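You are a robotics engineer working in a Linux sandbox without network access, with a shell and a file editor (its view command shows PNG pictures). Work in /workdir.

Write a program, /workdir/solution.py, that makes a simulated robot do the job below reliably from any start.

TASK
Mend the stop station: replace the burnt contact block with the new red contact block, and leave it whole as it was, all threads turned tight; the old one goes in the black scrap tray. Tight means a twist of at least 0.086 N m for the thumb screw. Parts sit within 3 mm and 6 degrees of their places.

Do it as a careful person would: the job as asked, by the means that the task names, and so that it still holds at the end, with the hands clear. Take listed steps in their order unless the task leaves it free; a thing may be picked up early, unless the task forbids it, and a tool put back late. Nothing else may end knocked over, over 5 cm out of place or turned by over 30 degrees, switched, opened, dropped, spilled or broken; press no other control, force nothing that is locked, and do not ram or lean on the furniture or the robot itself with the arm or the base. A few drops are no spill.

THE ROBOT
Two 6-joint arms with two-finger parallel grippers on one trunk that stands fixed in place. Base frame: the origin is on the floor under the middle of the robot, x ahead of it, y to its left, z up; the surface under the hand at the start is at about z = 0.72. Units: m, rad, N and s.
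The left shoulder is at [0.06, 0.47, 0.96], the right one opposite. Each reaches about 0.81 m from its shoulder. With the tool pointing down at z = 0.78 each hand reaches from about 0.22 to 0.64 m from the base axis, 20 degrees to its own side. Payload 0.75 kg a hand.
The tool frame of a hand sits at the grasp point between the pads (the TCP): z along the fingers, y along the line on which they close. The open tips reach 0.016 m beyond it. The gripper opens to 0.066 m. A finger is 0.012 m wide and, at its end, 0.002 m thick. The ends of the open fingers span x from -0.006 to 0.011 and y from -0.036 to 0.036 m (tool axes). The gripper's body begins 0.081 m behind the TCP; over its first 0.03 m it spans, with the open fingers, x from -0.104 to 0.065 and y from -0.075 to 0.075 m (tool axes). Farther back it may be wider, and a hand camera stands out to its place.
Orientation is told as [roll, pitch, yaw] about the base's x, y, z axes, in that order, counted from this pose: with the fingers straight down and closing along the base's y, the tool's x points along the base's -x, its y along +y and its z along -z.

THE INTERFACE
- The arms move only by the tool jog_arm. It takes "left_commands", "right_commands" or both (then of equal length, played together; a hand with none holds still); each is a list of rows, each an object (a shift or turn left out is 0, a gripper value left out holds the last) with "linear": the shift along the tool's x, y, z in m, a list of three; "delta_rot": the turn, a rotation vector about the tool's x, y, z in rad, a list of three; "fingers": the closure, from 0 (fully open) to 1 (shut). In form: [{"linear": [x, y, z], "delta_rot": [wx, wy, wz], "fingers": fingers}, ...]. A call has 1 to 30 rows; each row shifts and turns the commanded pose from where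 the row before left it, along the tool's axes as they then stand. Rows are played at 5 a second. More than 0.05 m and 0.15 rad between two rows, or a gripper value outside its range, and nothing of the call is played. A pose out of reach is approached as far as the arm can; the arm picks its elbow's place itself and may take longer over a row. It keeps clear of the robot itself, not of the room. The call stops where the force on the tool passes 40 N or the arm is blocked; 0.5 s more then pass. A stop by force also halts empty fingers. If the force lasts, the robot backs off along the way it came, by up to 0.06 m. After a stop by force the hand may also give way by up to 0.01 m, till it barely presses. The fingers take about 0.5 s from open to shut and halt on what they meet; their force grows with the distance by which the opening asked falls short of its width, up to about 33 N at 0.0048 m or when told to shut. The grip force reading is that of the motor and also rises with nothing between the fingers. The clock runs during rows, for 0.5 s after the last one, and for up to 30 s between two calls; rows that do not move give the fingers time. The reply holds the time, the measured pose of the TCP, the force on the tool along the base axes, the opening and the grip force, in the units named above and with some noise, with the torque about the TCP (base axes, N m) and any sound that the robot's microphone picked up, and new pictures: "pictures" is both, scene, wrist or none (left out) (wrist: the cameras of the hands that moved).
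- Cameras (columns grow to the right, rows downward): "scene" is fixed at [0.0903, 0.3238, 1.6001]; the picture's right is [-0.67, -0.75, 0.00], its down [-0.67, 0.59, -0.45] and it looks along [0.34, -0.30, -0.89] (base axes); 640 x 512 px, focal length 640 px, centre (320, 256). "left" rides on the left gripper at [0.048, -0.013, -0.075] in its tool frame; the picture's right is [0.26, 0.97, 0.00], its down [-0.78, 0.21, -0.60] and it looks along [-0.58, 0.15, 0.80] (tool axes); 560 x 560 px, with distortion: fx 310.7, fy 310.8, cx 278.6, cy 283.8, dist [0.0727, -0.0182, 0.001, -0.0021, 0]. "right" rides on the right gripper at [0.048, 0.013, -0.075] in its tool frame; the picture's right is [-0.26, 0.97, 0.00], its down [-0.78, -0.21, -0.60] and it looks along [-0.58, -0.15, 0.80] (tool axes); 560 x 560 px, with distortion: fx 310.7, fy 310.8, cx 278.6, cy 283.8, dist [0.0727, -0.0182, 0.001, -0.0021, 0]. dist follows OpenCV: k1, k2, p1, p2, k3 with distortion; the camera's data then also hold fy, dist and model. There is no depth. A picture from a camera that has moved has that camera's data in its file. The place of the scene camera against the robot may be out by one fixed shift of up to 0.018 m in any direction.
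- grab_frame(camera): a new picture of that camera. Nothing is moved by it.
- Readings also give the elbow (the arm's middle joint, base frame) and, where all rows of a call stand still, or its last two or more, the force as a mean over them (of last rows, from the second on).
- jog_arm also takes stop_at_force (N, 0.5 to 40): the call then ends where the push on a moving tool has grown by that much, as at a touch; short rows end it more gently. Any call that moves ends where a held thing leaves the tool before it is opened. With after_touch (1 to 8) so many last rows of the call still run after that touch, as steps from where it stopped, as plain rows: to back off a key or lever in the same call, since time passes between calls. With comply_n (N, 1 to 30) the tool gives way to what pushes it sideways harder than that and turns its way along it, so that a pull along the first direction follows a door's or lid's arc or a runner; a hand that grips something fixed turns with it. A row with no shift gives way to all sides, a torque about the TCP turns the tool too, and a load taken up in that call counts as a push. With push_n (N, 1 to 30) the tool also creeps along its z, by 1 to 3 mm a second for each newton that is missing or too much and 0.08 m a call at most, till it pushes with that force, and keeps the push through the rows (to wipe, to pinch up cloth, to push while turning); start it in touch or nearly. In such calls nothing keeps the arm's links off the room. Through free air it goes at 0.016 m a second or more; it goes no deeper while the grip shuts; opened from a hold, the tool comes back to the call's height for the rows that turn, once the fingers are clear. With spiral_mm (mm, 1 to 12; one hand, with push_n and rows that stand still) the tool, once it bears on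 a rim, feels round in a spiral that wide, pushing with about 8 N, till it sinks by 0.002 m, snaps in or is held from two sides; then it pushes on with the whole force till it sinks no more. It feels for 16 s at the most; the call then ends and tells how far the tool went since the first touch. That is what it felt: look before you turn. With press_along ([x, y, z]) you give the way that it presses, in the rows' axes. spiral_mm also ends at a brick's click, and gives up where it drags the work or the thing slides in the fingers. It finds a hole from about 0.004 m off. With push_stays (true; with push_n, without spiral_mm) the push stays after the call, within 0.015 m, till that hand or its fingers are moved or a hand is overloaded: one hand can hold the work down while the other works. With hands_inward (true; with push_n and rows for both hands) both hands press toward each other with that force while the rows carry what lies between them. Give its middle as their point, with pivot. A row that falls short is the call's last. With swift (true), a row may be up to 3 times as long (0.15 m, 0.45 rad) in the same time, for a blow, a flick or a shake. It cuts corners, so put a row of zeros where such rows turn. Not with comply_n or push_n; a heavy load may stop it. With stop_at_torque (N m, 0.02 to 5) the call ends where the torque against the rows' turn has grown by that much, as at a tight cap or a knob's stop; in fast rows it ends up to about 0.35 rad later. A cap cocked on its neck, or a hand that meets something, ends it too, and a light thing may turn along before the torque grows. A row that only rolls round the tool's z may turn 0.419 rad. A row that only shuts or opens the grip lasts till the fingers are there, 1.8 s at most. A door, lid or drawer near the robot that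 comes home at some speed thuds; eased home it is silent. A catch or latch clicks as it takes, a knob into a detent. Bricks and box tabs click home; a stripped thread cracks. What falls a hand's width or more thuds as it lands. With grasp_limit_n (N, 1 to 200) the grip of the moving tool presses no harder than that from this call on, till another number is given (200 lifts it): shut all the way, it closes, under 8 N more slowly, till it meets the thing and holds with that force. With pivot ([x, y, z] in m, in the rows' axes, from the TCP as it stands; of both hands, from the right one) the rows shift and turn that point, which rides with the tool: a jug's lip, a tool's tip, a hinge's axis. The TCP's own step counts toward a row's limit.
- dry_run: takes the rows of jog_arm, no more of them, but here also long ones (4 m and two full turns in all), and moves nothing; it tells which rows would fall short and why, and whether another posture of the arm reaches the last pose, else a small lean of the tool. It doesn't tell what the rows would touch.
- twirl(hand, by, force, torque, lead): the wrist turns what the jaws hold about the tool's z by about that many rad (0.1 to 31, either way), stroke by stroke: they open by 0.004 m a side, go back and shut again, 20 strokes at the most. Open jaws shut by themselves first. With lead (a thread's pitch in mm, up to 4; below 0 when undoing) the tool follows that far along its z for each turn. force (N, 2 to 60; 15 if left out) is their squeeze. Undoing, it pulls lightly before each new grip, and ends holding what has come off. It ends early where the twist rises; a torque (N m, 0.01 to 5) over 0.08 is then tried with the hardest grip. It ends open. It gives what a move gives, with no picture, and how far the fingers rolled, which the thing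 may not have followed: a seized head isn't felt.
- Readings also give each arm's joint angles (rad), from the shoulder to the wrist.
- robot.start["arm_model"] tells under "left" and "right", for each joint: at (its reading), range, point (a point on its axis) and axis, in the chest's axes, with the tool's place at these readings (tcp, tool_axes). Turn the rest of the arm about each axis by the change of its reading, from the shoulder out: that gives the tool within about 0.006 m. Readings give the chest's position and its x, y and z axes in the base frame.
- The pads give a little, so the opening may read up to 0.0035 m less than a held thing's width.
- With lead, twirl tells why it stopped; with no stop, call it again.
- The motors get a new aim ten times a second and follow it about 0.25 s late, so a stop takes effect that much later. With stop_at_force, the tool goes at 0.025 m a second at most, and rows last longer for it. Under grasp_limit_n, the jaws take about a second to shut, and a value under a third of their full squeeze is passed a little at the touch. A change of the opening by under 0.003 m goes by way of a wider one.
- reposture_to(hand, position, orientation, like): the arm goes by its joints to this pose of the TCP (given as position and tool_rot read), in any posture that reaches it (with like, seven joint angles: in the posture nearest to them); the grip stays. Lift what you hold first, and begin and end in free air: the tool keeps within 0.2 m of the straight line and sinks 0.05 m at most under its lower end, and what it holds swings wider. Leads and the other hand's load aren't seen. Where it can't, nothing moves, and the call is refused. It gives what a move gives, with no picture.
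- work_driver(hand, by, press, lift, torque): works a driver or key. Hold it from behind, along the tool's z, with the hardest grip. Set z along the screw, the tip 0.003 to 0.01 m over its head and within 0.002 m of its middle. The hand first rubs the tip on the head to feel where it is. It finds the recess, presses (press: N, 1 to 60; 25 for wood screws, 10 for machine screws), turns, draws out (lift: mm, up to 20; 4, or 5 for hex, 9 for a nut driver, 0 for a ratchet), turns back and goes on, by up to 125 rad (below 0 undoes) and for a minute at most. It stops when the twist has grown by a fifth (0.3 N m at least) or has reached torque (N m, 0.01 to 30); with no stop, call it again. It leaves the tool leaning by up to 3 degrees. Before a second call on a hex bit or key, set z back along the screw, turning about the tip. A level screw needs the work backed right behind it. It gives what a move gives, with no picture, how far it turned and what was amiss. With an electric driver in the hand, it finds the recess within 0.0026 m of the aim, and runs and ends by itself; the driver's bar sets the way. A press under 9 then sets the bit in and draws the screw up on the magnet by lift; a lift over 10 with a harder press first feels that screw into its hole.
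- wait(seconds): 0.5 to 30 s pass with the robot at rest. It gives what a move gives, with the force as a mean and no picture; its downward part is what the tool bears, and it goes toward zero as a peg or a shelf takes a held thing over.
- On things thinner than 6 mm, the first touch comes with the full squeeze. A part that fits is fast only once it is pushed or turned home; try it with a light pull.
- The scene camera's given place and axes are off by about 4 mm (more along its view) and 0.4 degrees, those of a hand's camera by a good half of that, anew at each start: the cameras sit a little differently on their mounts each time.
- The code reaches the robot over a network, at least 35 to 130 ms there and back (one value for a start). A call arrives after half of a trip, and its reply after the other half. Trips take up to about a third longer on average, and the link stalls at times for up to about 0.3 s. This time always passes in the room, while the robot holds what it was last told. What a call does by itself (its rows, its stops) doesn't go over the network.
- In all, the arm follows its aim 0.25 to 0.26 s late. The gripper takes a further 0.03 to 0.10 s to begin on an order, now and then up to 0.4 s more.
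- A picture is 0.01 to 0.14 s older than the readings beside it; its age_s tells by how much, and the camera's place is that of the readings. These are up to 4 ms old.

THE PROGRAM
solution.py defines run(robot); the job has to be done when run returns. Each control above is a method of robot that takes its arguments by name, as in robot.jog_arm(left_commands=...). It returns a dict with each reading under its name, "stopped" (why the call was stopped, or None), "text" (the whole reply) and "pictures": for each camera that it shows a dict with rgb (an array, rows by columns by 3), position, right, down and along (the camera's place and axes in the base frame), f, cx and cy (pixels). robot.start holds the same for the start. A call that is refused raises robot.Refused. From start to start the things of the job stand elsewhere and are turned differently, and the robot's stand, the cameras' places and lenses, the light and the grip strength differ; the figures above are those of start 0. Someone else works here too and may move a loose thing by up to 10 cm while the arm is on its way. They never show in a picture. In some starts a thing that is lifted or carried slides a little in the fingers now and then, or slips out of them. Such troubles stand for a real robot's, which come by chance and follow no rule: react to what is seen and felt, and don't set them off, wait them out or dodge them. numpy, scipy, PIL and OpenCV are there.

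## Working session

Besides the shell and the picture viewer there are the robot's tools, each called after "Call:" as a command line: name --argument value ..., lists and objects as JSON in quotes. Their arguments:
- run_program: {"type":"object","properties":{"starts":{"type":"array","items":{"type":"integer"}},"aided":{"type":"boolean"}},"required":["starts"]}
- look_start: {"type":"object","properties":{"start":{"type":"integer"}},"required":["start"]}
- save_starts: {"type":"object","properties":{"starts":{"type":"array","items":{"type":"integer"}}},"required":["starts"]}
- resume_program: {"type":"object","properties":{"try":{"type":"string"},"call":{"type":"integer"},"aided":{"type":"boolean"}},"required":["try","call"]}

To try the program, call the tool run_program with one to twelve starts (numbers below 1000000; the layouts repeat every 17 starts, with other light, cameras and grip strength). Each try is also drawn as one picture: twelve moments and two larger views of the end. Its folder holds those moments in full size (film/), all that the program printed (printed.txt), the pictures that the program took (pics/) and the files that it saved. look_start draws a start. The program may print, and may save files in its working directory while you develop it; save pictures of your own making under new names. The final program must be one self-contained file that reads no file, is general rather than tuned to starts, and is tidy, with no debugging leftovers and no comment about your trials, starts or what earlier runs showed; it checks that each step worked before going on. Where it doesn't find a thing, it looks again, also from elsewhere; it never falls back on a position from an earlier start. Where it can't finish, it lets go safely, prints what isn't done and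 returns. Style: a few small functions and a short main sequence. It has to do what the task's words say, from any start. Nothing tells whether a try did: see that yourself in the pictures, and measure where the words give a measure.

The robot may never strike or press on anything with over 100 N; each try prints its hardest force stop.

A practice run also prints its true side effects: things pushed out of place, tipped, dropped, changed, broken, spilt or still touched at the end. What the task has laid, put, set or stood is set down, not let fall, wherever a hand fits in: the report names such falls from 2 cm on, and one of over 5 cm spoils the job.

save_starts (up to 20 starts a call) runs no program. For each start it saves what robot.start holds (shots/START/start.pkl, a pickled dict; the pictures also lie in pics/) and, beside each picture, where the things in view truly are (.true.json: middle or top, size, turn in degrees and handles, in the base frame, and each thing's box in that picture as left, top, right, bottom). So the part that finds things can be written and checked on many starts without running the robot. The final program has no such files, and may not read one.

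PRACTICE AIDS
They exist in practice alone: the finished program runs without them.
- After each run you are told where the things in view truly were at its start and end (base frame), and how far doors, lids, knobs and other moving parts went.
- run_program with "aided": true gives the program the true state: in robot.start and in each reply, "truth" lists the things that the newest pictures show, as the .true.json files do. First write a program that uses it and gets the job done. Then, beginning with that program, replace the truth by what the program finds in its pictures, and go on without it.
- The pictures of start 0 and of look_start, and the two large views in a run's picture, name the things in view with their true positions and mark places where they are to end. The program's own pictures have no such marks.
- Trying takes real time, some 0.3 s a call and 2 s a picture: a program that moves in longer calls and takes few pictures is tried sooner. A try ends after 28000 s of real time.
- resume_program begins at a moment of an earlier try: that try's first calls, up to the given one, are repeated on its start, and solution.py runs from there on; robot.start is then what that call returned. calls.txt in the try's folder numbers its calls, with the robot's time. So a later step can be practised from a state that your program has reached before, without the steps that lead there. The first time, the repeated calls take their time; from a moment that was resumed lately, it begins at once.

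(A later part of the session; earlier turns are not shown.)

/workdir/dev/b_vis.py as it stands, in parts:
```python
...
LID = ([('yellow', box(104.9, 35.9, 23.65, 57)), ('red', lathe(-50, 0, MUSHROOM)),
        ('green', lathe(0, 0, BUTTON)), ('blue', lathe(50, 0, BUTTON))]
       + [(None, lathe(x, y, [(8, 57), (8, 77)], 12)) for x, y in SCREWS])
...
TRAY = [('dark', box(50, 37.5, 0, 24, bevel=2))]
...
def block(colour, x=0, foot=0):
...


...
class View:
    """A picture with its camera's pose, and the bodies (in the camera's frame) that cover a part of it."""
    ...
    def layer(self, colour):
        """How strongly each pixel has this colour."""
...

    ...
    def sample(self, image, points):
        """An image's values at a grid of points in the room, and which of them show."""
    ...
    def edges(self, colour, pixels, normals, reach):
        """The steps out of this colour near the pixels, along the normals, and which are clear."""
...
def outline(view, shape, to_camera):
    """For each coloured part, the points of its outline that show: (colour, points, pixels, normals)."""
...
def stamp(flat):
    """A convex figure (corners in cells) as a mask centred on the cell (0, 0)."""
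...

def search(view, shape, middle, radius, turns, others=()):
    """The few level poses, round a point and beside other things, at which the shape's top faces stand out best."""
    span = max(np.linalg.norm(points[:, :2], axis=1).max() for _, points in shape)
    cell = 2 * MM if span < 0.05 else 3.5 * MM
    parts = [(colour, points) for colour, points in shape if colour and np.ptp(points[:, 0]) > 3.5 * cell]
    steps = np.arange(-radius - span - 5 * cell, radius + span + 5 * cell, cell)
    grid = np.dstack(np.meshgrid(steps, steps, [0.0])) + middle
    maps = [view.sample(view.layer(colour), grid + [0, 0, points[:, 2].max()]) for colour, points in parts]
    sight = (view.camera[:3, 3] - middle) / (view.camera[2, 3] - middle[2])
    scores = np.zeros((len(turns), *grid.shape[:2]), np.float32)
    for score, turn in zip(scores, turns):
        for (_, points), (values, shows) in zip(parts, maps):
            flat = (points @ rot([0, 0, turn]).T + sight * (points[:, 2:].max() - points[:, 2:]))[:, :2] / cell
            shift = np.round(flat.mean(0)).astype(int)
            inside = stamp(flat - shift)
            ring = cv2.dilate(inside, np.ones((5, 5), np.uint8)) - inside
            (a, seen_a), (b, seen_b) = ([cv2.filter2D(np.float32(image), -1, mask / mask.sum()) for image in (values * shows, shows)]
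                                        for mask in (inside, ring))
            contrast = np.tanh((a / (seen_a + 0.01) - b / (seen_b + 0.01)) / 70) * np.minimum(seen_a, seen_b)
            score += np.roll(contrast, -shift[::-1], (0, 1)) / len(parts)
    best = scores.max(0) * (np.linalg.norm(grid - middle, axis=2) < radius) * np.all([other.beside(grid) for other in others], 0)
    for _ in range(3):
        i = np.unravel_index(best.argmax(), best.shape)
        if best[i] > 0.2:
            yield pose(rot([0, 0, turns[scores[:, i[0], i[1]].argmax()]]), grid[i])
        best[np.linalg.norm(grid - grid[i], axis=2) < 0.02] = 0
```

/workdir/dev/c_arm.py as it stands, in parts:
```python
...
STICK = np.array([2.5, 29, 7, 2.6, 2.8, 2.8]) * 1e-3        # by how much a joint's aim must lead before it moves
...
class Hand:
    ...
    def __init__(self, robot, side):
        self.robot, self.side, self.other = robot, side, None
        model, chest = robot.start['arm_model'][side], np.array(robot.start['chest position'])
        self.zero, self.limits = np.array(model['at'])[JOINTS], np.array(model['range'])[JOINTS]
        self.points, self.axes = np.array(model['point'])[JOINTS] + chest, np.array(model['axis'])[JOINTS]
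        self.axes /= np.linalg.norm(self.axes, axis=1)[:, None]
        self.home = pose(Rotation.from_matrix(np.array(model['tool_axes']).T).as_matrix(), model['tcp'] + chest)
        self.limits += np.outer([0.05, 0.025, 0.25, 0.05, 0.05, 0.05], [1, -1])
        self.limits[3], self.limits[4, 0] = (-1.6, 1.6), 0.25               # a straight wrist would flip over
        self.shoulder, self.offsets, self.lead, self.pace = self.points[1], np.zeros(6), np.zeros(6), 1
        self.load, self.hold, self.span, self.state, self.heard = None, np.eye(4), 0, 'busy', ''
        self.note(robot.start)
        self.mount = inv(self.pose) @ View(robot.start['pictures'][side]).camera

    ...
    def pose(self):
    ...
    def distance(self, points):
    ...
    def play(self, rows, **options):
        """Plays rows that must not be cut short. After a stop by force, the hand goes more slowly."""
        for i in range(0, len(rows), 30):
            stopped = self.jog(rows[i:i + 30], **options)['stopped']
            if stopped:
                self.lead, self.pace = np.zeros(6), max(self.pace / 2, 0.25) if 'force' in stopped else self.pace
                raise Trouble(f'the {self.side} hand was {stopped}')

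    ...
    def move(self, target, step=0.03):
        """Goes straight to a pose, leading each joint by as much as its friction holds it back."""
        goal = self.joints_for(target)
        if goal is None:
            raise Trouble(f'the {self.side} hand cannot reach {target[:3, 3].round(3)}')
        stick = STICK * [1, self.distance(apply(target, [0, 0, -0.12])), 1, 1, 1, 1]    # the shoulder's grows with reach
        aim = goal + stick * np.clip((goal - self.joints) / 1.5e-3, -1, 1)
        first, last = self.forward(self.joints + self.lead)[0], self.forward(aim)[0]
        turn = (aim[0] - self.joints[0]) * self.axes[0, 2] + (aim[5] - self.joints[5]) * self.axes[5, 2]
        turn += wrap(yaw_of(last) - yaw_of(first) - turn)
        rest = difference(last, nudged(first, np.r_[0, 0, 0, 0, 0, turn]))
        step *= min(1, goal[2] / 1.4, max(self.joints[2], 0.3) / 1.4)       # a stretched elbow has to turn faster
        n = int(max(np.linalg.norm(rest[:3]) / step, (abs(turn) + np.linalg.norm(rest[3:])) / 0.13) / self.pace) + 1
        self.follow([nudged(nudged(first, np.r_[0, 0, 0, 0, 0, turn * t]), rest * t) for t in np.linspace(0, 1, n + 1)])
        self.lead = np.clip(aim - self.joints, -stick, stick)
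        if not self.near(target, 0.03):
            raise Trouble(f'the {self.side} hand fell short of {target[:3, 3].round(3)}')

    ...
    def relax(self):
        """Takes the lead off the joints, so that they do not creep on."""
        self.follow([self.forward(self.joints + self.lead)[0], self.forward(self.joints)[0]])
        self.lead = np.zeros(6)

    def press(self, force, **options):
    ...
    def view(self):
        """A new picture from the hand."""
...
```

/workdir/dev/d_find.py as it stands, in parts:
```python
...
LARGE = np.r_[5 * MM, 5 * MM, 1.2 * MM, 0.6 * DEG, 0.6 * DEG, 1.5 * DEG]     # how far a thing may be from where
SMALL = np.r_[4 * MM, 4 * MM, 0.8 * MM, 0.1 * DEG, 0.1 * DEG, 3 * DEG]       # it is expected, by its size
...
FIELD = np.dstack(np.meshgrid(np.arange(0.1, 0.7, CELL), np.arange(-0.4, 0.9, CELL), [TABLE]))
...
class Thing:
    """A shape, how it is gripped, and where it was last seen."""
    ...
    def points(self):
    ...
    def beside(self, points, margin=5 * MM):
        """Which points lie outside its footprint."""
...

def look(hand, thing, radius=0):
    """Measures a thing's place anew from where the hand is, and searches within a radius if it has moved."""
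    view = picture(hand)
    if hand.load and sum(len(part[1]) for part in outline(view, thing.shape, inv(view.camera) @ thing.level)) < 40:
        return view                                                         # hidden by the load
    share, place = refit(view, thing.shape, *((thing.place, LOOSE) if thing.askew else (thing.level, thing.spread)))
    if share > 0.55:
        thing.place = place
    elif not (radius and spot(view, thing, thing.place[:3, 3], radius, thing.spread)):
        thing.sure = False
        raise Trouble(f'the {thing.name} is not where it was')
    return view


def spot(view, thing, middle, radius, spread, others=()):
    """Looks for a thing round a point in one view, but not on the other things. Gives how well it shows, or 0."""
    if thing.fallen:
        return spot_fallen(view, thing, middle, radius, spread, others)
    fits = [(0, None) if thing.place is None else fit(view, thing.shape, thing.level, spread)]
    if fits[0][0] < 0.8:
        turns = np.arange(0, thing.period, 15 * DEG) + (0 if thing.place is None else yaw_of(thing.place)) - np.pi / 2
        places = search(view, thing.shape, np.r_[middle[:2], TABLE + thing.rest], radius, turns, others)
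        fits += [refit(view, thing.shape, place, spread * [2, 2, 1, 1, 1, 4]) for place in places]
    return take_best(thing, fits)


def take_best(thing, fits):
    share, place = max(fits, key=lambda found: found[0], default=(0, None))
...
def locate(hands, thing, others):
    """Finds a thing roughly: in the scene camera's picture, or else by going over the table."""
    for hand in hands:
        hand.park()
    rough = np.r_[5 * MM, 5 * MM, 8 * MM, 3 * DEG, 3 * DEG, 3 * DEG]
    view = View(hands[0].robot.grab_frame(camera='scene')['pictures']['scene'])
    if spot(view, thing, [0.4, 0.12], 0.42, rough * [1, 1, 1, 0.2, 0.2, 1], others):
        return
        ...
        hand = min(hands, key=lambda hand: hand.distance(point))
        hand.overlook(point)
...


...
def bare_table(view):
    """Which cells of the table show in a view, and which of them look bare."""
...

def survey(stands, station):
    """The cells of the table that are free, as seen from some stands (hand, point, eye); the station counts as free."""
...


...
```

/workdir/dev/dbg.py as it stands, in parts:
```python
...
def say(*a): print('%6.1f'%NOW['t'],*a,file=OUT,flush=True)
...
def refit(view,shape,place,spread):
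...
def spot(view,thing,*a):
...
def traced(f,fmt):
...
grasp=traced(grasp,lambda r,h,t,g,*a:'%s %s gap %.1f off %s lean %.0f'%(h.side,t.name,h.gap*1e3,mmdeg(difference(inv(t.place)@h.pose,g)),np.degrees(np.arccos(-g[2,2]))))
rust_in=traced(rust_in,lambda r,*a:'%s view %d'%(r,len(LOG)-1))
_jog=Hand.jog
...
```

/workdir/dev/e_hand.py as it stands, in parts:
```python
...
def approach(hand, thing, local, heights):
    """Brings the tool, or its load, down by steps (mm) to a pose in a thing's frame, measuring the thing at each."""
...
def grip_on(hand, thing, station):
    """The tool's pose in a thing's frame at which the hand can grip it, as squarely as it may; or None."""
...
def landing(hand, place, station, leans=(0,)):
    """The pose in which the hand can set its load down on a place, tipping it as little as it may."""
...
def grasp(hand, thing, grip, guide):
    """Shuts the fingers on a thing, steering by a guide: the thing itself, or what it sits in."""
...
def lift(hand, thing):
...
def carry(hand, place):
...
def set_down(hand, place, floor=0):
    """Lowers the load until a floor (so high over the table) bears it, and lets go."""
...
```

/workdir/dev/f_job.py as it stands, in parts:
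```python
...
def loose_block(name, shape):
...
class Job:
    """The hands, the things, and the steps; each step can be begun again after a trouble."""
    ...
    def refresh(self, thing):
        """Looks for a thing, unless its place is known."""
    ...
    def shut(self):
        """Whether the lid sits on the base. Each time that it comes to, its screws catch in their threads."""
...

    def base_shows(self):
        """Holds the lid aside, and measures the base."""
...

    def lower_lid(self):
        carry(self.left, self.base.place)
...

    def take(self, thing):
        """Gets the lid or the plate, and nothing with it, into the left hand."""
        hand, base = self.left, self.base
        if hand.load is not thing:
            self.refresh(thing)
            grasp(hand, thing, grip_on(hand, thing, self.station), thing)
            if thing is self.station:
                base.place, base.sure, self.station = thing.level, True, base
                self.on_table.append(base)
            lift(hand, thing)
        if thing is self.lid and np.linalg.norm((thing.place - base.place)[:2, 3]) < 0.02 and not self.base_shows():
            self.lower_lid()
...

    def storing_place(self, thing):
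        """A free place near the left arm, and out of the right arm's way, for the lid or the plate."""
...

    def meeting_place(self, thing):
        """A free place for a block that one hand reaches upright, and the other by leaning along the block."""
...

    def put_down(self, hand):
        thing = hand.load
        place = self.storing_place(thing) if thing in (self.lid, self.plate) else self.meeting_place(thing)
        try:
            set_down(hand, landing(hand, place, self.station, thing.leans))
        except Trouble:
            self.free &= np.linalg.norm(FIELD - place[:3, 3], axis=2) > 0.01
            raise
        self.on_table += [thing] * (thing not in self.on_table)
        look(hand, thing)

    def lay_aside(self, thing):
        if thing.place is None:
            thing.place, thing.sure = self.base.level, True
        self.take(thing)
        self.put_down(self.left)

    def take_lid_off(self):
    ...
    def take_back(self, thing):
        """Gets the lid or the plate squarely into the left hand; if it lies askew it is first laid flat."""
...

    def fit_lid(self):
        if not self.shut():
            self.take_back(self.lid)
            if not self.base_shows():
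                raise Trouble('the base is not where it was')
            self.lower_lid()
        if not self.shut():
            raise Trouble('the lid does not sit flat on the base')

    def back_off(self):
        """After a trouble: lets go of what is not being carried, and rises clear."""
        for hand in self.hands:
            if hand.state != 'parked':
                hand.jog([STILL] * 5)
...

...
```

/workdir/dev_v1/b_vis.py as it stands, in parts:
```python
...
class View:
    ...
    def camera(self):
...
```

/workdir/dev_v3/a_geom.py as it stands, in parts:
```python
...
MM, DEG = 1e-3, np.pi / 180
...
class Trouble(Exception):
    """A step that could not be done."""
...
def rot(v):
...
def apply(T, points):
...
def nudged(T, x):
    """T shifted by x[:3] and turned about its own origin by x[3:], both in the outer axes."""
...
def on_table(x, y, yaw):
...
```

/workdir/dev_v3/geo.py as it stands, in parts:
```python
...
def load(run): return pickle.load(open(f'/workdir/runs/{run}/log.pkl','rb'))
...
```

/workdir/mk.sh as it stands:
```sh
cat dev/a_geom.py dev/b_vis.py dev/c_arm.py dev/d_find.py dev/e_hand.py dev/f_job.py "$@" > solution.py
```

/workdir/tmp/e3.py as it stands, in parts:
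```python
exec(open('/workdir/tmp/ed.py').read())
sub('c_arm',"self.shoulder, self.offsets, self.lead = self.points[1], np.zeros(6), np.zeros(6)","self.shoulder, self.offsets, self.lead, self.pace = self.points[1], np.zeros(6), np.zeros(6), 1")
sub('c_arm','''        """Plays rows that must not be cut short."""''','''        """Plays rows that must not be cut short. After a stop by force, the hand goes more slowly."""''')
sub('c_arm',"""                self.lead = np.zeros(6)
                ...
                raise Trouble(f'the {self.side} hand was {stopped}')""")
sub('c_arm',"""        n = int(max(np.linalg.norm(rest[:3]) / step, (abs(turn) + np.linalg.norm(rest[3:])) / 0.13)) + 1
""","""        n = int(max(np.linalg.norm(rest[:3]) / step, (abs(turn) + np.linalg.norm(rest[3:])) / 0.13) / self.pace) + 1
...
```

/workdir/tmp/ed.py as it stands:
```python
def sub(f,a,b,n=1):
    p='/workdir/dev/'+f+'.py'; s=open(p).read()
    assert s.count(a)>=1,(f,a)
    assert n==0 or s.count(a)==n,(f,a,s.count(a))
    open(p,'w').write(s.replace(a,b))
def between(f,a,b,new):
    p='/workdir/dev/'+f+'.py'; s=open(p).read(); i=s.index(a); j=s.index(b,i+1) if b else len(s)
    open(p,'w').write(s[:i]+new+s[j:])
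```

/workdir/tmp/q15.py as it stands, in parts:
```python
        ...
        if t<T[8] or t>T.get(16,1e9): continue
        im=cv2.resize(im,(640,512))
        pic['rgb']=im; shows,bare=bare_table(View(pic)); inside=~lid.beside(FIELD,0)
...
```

```bash
cd /workdir; export OMP_NUM_THREADS=1; sed -i "s/im=cv2.resize(im,(640,512))/im=cv2.resize(im[:,70:570],(640,512))/" tmp/q15.py; python3 tmp/q15.py | cut -d' ' -f2- | tr '\n' '|'; cat > tmp/e4.py <<'E'
exec(open('/workdir/tmp/ed.py').read())
sub('c_arm',"self.shoulder, self.offsets, self.lead, self.pace = self.points[1], np.zeros(6), np.zeros(6), 1","self.shoulder, self.offsets, self.lead = self.points[1], np.zeros(6), np.zeros(6)")
sub('c_arm','''        """Plays rows that must not be cut short. After a stop by force, the hand goes more slowly."""''','''        """Plays rows that must not be cut short."""''')
sub('c_arm',"""                self.lead, self.pace = np.zeros(6), max(self.pace / 2, 0.25) if 'force' in stopped else self.pace
""","""                self.lead = np.zeros(6)
""")
sub('c_arm'," / 0.13) / self.pace) + 1"," / 0.13)) + 1")
between('f_job','    def base_shows','    def lower_lid','')
between('f_job','    def take(self','    def storing_place','''    def take(self, thing):
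        """Gets the lid or the plate into the left hand."""
        if self.left.load is not thing:
            self.refresh(thing)
            grasp(self.left, thing, grip_on(self.left, thing, self.station), thing)
            if thing is self.station:
                self.base.place, self.base.sure, self.station = thing.level, True, self.base
                self.on_table.append(self.base)
            lift(self.left, thing)

''')
between('f_job','    def put_down','    def lay_aside','''    def put_down(self, hand):
        thing = hand.load
        place = self.storing_place(thing) if thing in (self.lid, self.plate) else self.meeting_place(thing)
        try:
            place = landing(hand, place, self.station, thing.leans)
            carry(hand, place)
            if thing is self.lid and gone(scene(hand), self.base):
                self.lower_lid()
                raise Trouble('the base has come up with the lid')
            set_down(hand, place)
        except Trouble:
            self.free &= np.linalg.norm(FIELD - place[:3, 3], axis=2) > 0.01
            raise
        self.on_table += [thing] * (thing not in self.on_table)
        look(hand, thing)

''')
between('f_job','    def fit_lid','    def back_off','''    def fit_lid(self):
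        hand, base = self.left, self.base
        if not self.shut():
            self.take_back(self.lid)
            far, near = (pose(p=[0, y, 0]) for y in (0.088, -0.1))
            aside = far if hand.distance((base.place @ far)[:3, 3]) < 0.58 else near
            carry(hand, base.place @ aside)
            approach(hand, base, aside, (52,))
            self.lower_lid()
        if not self.shut():
            raise Trouble('the lid does not sit flat on the base')

''')
sub('d_find',"""    view = View(hands[0].robot.grab_frame(camera='scene')['pictures']['scene'])
    if spot(view, thing,""","""    if spot(scene(hands[0]), thing,""")
sub('d_find',"""def look(hand, thing, radius=0):""","""def scene(hand):
    return View(hand.robot.grab_frame(camera='scene')['pictures']['scene'])


def look(hand, thing, radius=0):""")
sub('d_find',"""def survey(stands, station):""",'''def gone(view, thing):
    """Whether the table shows bare where a thing stood."""
    return bare_table(view)[1][~thing.beside(FIELD, 0)].mean() > 0.8


def survey(stands, station):''')
sub('dbg',"rust_in=traced(","gone=traced(gone,lambda r,v,t:'%s %.2f'%(r,bare_table(v)[1][~t.beside(FIELD,0)].mean()))\nrust_in=traced(")
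E
python3 tmp/e4.py; grep -n "def set_down" -A14 dev/e_hand.py | head -8; grep -n "set_down" dev/f_job.py
```

```text
8:0.07 11:0.08 14:0.20 15:0.29|8:0.19 11:0.26 13:0.37 14:0.29|11:0.02 14:0.03|9:0.07 13:0.05|10:0.08 14:0.18|11:0.06 13:0.04 15:0.09|8:0.27 8:0.27 8:0.30 9:0.27|11:0.00 14:0.03|9:0.03 13:0.07 15:0.02|9:0.10 11:0.12 14:0.20|11:0.12 13:0.26 15:0.03|11:0.01 13:0.12 15:0.04|8:0.20 12:0.32 13:0.31|12:0.01 13:0.01|11:0.10 14:0.03|11:0.03 14:0.13|8:0.27 12:0.00 13:0.00|9:1.00 9:1.00|8:0.01 12:0.07 14:0.10|99:def set_down(hand, place, floor=0):
100-    """Lowers the load until a floor (so high over the table) bears it, and lets go."""
101-    thing = hand.load
102-    place = raised(place, TABLE + floor - apply(place, thing.points)[:, 2].min())
103-    carry(hand, place)
104-    hand.move(raised(place, 0.012) @ inv(hand.hold), 0.012)
105-    hand.move(raised(place, 0.001) @ inv(hand.hold), 0.003)
106-    hand.press(4)
177:            set_down(hand, place)
266:        set_down(hand, landing(hand, self.in_tray(hand), self.station, burnt.leans), 4 * MM)
```

```bash
cd /workdir; export OMP_NUM_THREADS=1; cat > tmp/opt.py <<'E'
RESUME=('038_start268',8); STOP=13
SLIPS={('lid','take_lid_off'):1,('plate','lay_aside'):1,('burnt block','pull_burnt'):1}
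_restore=restore
def restore(job,*a):
    _restore(job,*a); job.caught=set(); job.base.period=np.pi
_shut=Job.shut; ONCE=[1]
def _s(self):
    r=_shut(self)
    if self.caught and ONCE: ONCE.pop(); self.caught=set(); say('TEST: skipping the second undoing once')
    return r
Job.shut=_s
E
sh mk.sh dev/dbg.py tmp/opt.py; python3 -c "import solution"; cat > tmp/brief.sh <<'E'
r=${1:-$(ls -d /workdir/runs/* | tail -1)}; grep -vE "stroke| move |    ! |twist" $r/log.txt | cut -c1-150 | grep -vE "look [0-9]+ [lr] [a-z ]+ (0\.[7-9]|1)"
E
```

```text
(no output)
```

Call:
resume_program --try "038_start268" --call 302 --aided true

```text
start 268: the program ran to its end; ended at 1294 s after 406 calls; force stops 0; side effects: station block burnt was dropped, not set down; picture: runs/045_start268/film.png
truly, at the start (base frame, m): stop station base middle [0.387, 0.124, 0.741], turned -93.0 degrees; stop station lid middle [0.386, 0.115, 0.764], turned -93.0 degrees; red contact block middle [0.47, 0.155, 0.735], turned 115.0 degrees; red button head middle [0.389, 0.165, 0.789], turned -93.0 degrees; green button head middle [0.386, 0.115, 0.784], turned -93.0 degrees; blue button head middle [0.383, 0.065, 0.784], turned -93.0 degrees; thumb screw middle [0.366, 0.211, 0.762], turned -93.0 degrees; thumb screw middle [0.418, 0.208, 0.762], turned -93.0 degrees; thumb screw middle [0.355, 0.022, 0.762], turned -93.0 degrees; thumb screw middle [0.407, 0.019, 0.762], turned -93.0 degrees; black scrap tray top [0.512, -0.026, 0.724], turned -50.0 degrees; screw stand middle [0.47, 0.345, 0.744], turned -90.0 degrees; circuit board middle [0.63, 0.28, 0.729], turned -86.0 degrees; test button middle [0.642, 0.11, 0.772], slid to -0.0 (shut 0.0, open 0.004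); black scrap tray middle [0.512, -0.026, 0.732], turned -50.0 degrees; flash button middle [0.642, 0.06, 0.772], slid to -0.0 (shut 0.0, open 0.004)
truly, at the end (base frame, m): stop station base middle [0.366, 0.136, 0.741], turned -96.0 degrees; white shield plate middle [0.353, 0.351, 0.727], turned -96.0 degrees; stop station lid middle [0.466, 0.521, 0.742], turned -51.0 degrees; red contact block middle [0.513, -0.028, 0.739], turned -137.0 degrees; blue contact block middle [0.36, 0.078, 0.739], turned -96.0 degrees; red button head middle [0.434, 0.56, 0.767], turned -51.0 degrees; green button head middle [0.466, 0.521, 0.762], turned -51.0 degrees; blue button head middle [0.497, 0.482, 0.762], turned -51.0 degrees; thumb screw middle [0.386, 0.579, 0.75], turned 171.0 degrees; thumb screw middle [0.505, 0.431, 0.75], turned 87.0 degrees; thumb screw middle [0.545, 0.464, 0.75], turned 21.0 degrees; burnt contact block middle [0.379, 0.183, 0.737], turned -104.0 degrees; black scrap tray top [0.513, -0.029, 0.724], turned -50.0 degrees; black scrap tray middle [0.513, -0.029, 0.732], turned -50.0 degrees; flash button middle [0.642, 0.06, 0.772], slid to -0.0 (shut 0.0, open 0.004); test button middle [0.642, 0.11, 0.772], slid to -0.0 (shut 0.0, open 0.004)
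truly, parts that move: test button slides from 0 (shut) to 4 (open) mm: -0 at the start, -0 to -0 on the way, -0 at the end; flash button slides from 0 (shut) to 4 (open) mm: -0 at the start, -0 to -0 on the way, -0 at the end; tester lid clamp turns from 0 (shut) to 90 (open) degrees: 90 at the start, 90 to 90 on the way, 90 at the end
Trouble: INJECTED slip of lid
Trouble: the base has come up with the lid
Trouble: INJECTED slip of plate
Trouble: INJECTED slip of burnt block
Not done: fit the new block; put the plate back; put the lid back; tighten a screw; tighten a screw; tighten a screw; tighten a screw; slide the station back
```

```bash
cd /workdir; sh tmp/brief.sh | head -80
```

```text
 620.7 STEP 8 take_lid_off [] real 2 cpu 1
 643.7   grasp left lid gap 29.6 off [ 0.2 -0.4  0.7 -0.2  0.2 -0.1] lean 0
 648.1   held 3 l lid 0.80 [ 0.4 -0.5 -0.3  0.1 -0.   0. ] gap 29.6 true [0.374, 0.117, 0.818] -95.0 tilt 1 screw -3
 650.3 TROUBLE INJECTED slip of lid | gaps (0.0, 0.0661)
 660.2   spot 4 lid 0  true [0.374, 0.117, 0.764] -95.0 tilt 0 screw -7
 660.2   spot 4 lid 0.9935846572855104 (array([0.379, 0.112, 0.719]), -96) true [0.374, 0.117, 0.764] -95.0 tilt 0 screw -7
 660.2 TEST: skipping the second undoing once
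 694.5   grasp left lid gap 29.5 off [-0.8 -0.2  0.2 -0.1  0.1  0.1] lean 0
 699.2   held 8 l lid 0.85 [-0.3 -0.  -0.1 -0.1 -0.4 -0. ] gap 29.5 true [0.369, 0.123, 0.818] -95.0 tilt 1 screw -4
 699.2   cheapest lid [0.436 0.456] -141 cost 0.354 of 3399
 705.0   gone True 1.00
 735.8   press left 5 [-0.1  0.4 -2.  -0.   0.1  0.2] [-5.8, 4.9, 0.9] z 0.5
 740.1 TROUBLE the base has come up with the lid | gaps (0.0448, 0.0661)
 749.1   screw_rise 5.0 view 10
 797.0   screw_rise 5.25 view 14
 804.0   screw_rise 5.0 view 15
 848.7   screw_rise 4.75 view 19
 858.6   screw_rise 3.25 view 20
 938.2   screw_rise 5.25 view 26
 950.2   screw_rise 3.0 view 27
1038.4   screw_rise 5.0 view 34
1057.3   grasp left lid gap 29.3 off [-0.1 -0.3  1.4 -0.   0.   0.1] lean 0
1061.8   held 38 l lid 0.78 [-3.4 -0.1 -0.3 -0.2 -2.8  0.2] gap 29.3 true [0.369, 0.119, 0.819] -97.0 tilt 2 screw 72
1061.8   cheapest lid [0.472 0.516] -53 cost 0.419 of 2353
1068.4   gone False 0.14
1075.2   press left 4 [-0.1 -0.1 -0.1  0.  -0.  -0.1] [-1.9, -0.5, 5.5] z -20.8
1078.9 STEP 9 lay_aside ['plate'] real 502 cpu 22
1099.3   grasp left plate gap 55.4 off [-1.2 -2.  -0.8 -0.1  0.7  0. ] lean 0
1103.6   held 43 l plate 0.98 [ 0.2  1.5  0.1 -0.   0.2  0. ] gap 55.4 true [0.368, 0.124, 0.801] -97.0 tilt 0
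1105.8 TROUBLE INJECTED slip of plate | gaps (0.0001, 0.0661)
1115.5   spot 44 plate 0  true [0.367, 0.123, 0.761] -97.0 tilt 0
1115.5   spot 44 plate 1.0 (array([0.372, 0.119, 0.721]), -98) true [0.367, 0.123, 0.761] -97.0 tilt 0
1139.3   grasp left plate gap 55.1 off [-0.6 -1.   0.2  0.1  0.4 -0.1] lean 0
1143.6   held 48 l plate 0.98 [ 0.8  0.7 -0.4  0.2  0.   0. ] gap 55.1 true [0.368, 0.125, 0.803] -97.0 tilt 0
1143.6   cheapest plate [0.36  0.348] -98 cost 0.326 of 219
1154.2   press left 4 [ 0.5 -0.1 -0.1 -0.  -0.1  0.2] [-7.2, 2.8, 10.3] z -33.7
1157.9 STEP 10 find_burnt_seat [] real 570 cpu 29
1167.8 STEP 11 pull_burnt [] real 576 cpu 29
1167.8   leaning_in [ 0.96  0.89  1.33  0.85  0.54 -2.16]
1199.8   press right 8 [ 0.3  0.4 -0.4  0.2  0.1 -0.1] [-4.3, -6.9, 11.4] z 48.8
1214.9   grasp left burnt block gap 12.7 off [ 0.2  0.1  0.3 -0.  -0.1 -0.1] lean 0
1221.6   held 57 l burnt block 0.78 kept gap 12.7 true [0.374, 0.192, 0.812] -97.0 tilt 1
1223.9 TROUBLE INJECTED slip of burnt block | gaps (0.0001, 0.0)
1235.6 STEP 12 scrap_burnt [] real 630 cpu 32
1246.0   spot 58 burnt block 0.7916666666666666 (array([0.476, 0.148, 0.72 ]), -60) true [0.379, 0.183, 0.737] -104.0 tilt 62
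1246.0   spot 58 burnt block 0  true [0.379, 0.183, 0.737] -104.0 tilt 62
1246.0   spot 58 burnt block 0  true [0.379, 0.183, 0.737] -104.0 tilt 62
1246.0   spot 58 burnt block 0.7916666666666666 (array([0.476, 0.148, 0.72 ]), -60) true [0.379, 0.183, 0.737] -104.0 tilt 62
1268.8   grasp left burnt block gap 12.7 off [-0.3 -0.1  0.1 -0.1  0.2 -0.1] lean 0
1274.0   held 62 l burnt block 1.00 [-0.2 -0.1 -1.  -0.5 -1.7 -0.2] gap 12.7 true [0.379, 0.183, 0.737] -104.0 tilt 62
1279.7   held 63 l burnt block 0.89 [ 0.5 -0.5 -0.6  1.  -0.8  0.5] gap 12.7 true [0.379, 0.183, 0.737] -104.0 tilt 62
1288.7   press left 4 [ 0.8 -1.2  0.2 -0.2 -0.2 -0. ] [-6.8, 5.5, 5.7] z 13.2
1294.0   rust_in 852 view 64
1294.0 END real 674 cpu 35
```

```bash
cd /workdir; export OMP_NUM_THREADS=1; cat > tmp/e5.py <<'E'
exec(open('/workdir/tmp/ed.py').read())
sub('d_find',"""    return take_best(thing, fits)


def take_best""","""    return take_best(thing, [(share, T) for share, T in fits if share and all(o.beside(T[:3, 3]) for o in others)])


def take_best""")
E
python3 tmp/e5.py; awk 'length>120{print FILENAME": "FNR": "$0}' dev/[a-f]_*.py
```

```text
dev/b_vis.py: 187:         found = [(points, normals, *view.edges(colour, pixels, normals, round(reach)), np.full(len(points), len(points)))
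dev/b_vis.py: 251:             (a, seen_a), (b, seen_b) = ([cv2.filter2D(np.float32(image), -1, mask / mask.sum()) for image in (values * shows, shows)]
dev/b_vis.py: 255:     best = scores.max(0) * (np.linalg.norm(grid - middle, axis=2) < radius) * np.all([other.beside(grid) for other in others], 0)
dev/c_arm.py: 129:         stick = STICK * [1, self.distance(apply(target, [0, 0, -0.12])), 1, 1, 1, 1]    # the shoulder's grows with reach
```

```bash
cd /workdir; export OMP_NUM_THREADS=1; cat > tmp/e6.py <<'E'
exec(open('/workdir/tmp/ed.py').read())
sub('d_find',"""        fits += [refit(view, thing.shape, place, spread * [2, 2, 1, 1, 1, 4]) for place in places]
    return take_best(thing, [(share, T) for share, T in fits if share and all(o.beside(T[:3, 3]) for o in others)])
""","""        found = [refit(view, thing.shape, place, spread * [2, 2, 1, 1, 1, 4]) for place in places]
        fits += [(share, place) for share, place in found if all(other.beside(place[:3, 3]) for other in others)]
    return take_best(thing, fits)
""")
sub('b_vis',"""        found = [(points, normals, *view.edges(colour, pixels, normals, round(reach)), np.full(len(points), len(points)))
                 for colour, points, pixels, normals in outline(view, shape, to_camera @ nudged(place, x))]
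""","""        found = [(points, normals, *view.edges(colour, pixels, normals, round(reach)), [len(points)] * len(points))
                 for colour, points, pixels, normals in outline(view, shape, to_camera @ nudged(place, x))]
""")
between('b_vis','def search(',None,'''def contrast(values, shows, flat):
    """For a convex figure (corners in cells) laid on each cell of a map: how much it stands out from its border."""
    shift = np.round(flat.mean(0)).astype(int)
    inside = stamp(flat - shift)
    ring = cv2.dilate(inside, np.ones((5, 5), np.uint8)) - inside
    a, b, seen_a, seen_b = (cv2.filter2D(np.float32(image), -1, mask / mask.sum())
                            for image in (values * shows, shows) for mask in (inside, ring))
    score = np.tanh((a / (seen_a + 0.01) - b / (seen_b + 0.01)) / 70) * np.minimum(seen_a, seen_b)
    return np.roll(score, -shift[::-1], (0, 1))


def search(view, shape, middle, radius, turns, others=()):
    """The few level poses, round a point and beside other things, at which the shape's top faces stand out best."""
    span = max(np.linalg.norm(points[:, :2], axis=1).max() for _, points in shape)
    cell = 2 * MM if span < 0.05 else 3.5 * MM
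    parts = [(colour, points) for colour, points in shape if colour and np.ptp(points[:, 0]) > 3.5 * cell]
    steps = np.arange(-radius - span - 5 * cell, radius + span + 5 * cell, cell)
    grid = np.dstack(np.meshgrid(steps, steps, [0.0])) + middle
    maps = [view.sample(view.layer(colour), grid + [0, 0, points[:, 2].max()]) for colour, points in parts]
    sight = (view.camera[:3, 3] - middle) / (view.camera[2, 3] - middle[2])
    scores = np.zeros((len(turns), *grid.shape[:2]), np.float32)
    for score, turn in zip(scores, turns):
        for (_, points), (values, shows) in zip(parts, maps):
            flat = (points @ rot([0, 0, turn]).T + sight * (points[:, 2:].max() - points[:, 2:]))[:, :2] / cell
            score += contrast(values, shows, flat) / len(parts)
    allowed = [np.linalg.norm(grid - middle, axis=2) < radius] + [other.beside(grid) for other in others]
    best = scores.max(0) * np.all(allowed, 0)
    for _ in range(3):
        i = np.unravel_index(best.argmax(), best.shape)
        if best[i] > 0.2:
            yield pose(rot([0, 0, turns[scores[:, i[0], i[1]].argmax()]]), grid[i])
        best[np.linalg.norm(grid - grid[i], axis=2) < 0.02] = 0
''')
sub('c_arm',"""        stick = STICK * [1, self.distance(apply(target, [0, 0, -0.12])), 1, 1, 1, 1]    # the shoulder's grows with reach
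""","""        stick = STICK * [1, self.distance(apply(target, [0, 0, -0.12])), 1, 1, 1, 1]  # the shoulder's grows with reach
""")
E
python3 tmp/e6.py; awk 'length>120{print FILENAME": "FNR": "$0}' dev/[a-f]_*.py; python3 - <<'E'
exec(open('/workdir/dev/geo.py').read())
d=load('038_start260'); v=View(d['start']['pictures']['scene'])
rough = np.r_[5 * MM, 5 * MM, 8 * MM, .6 * DEG, .6 * DEG, 3 * DEG]
lid=Thing('lid', LID, LARGE, period=2 * np.pi); print(spot(v,lid,[.4,.12],.42,rough),lid.place[:3,3])
for t in (loose_block('n',block('red')),Thing('t',TRAY,SMALL)): print(spot(v,t,[.4,.12],.42,rough,[lid]),t.place if t.place is None else t.place[:3,3])
E
: > tmp/opt.py; sh mk.sh dev/dbg.py; python3 -c "import solution"
```

```text
0.9951949096346008 [0.3297 0.1273 0.7129]
1.0 [0.261  0.07   0.7207]
0.7000000000000001 [0.4528 0.0115 0.7115]
```

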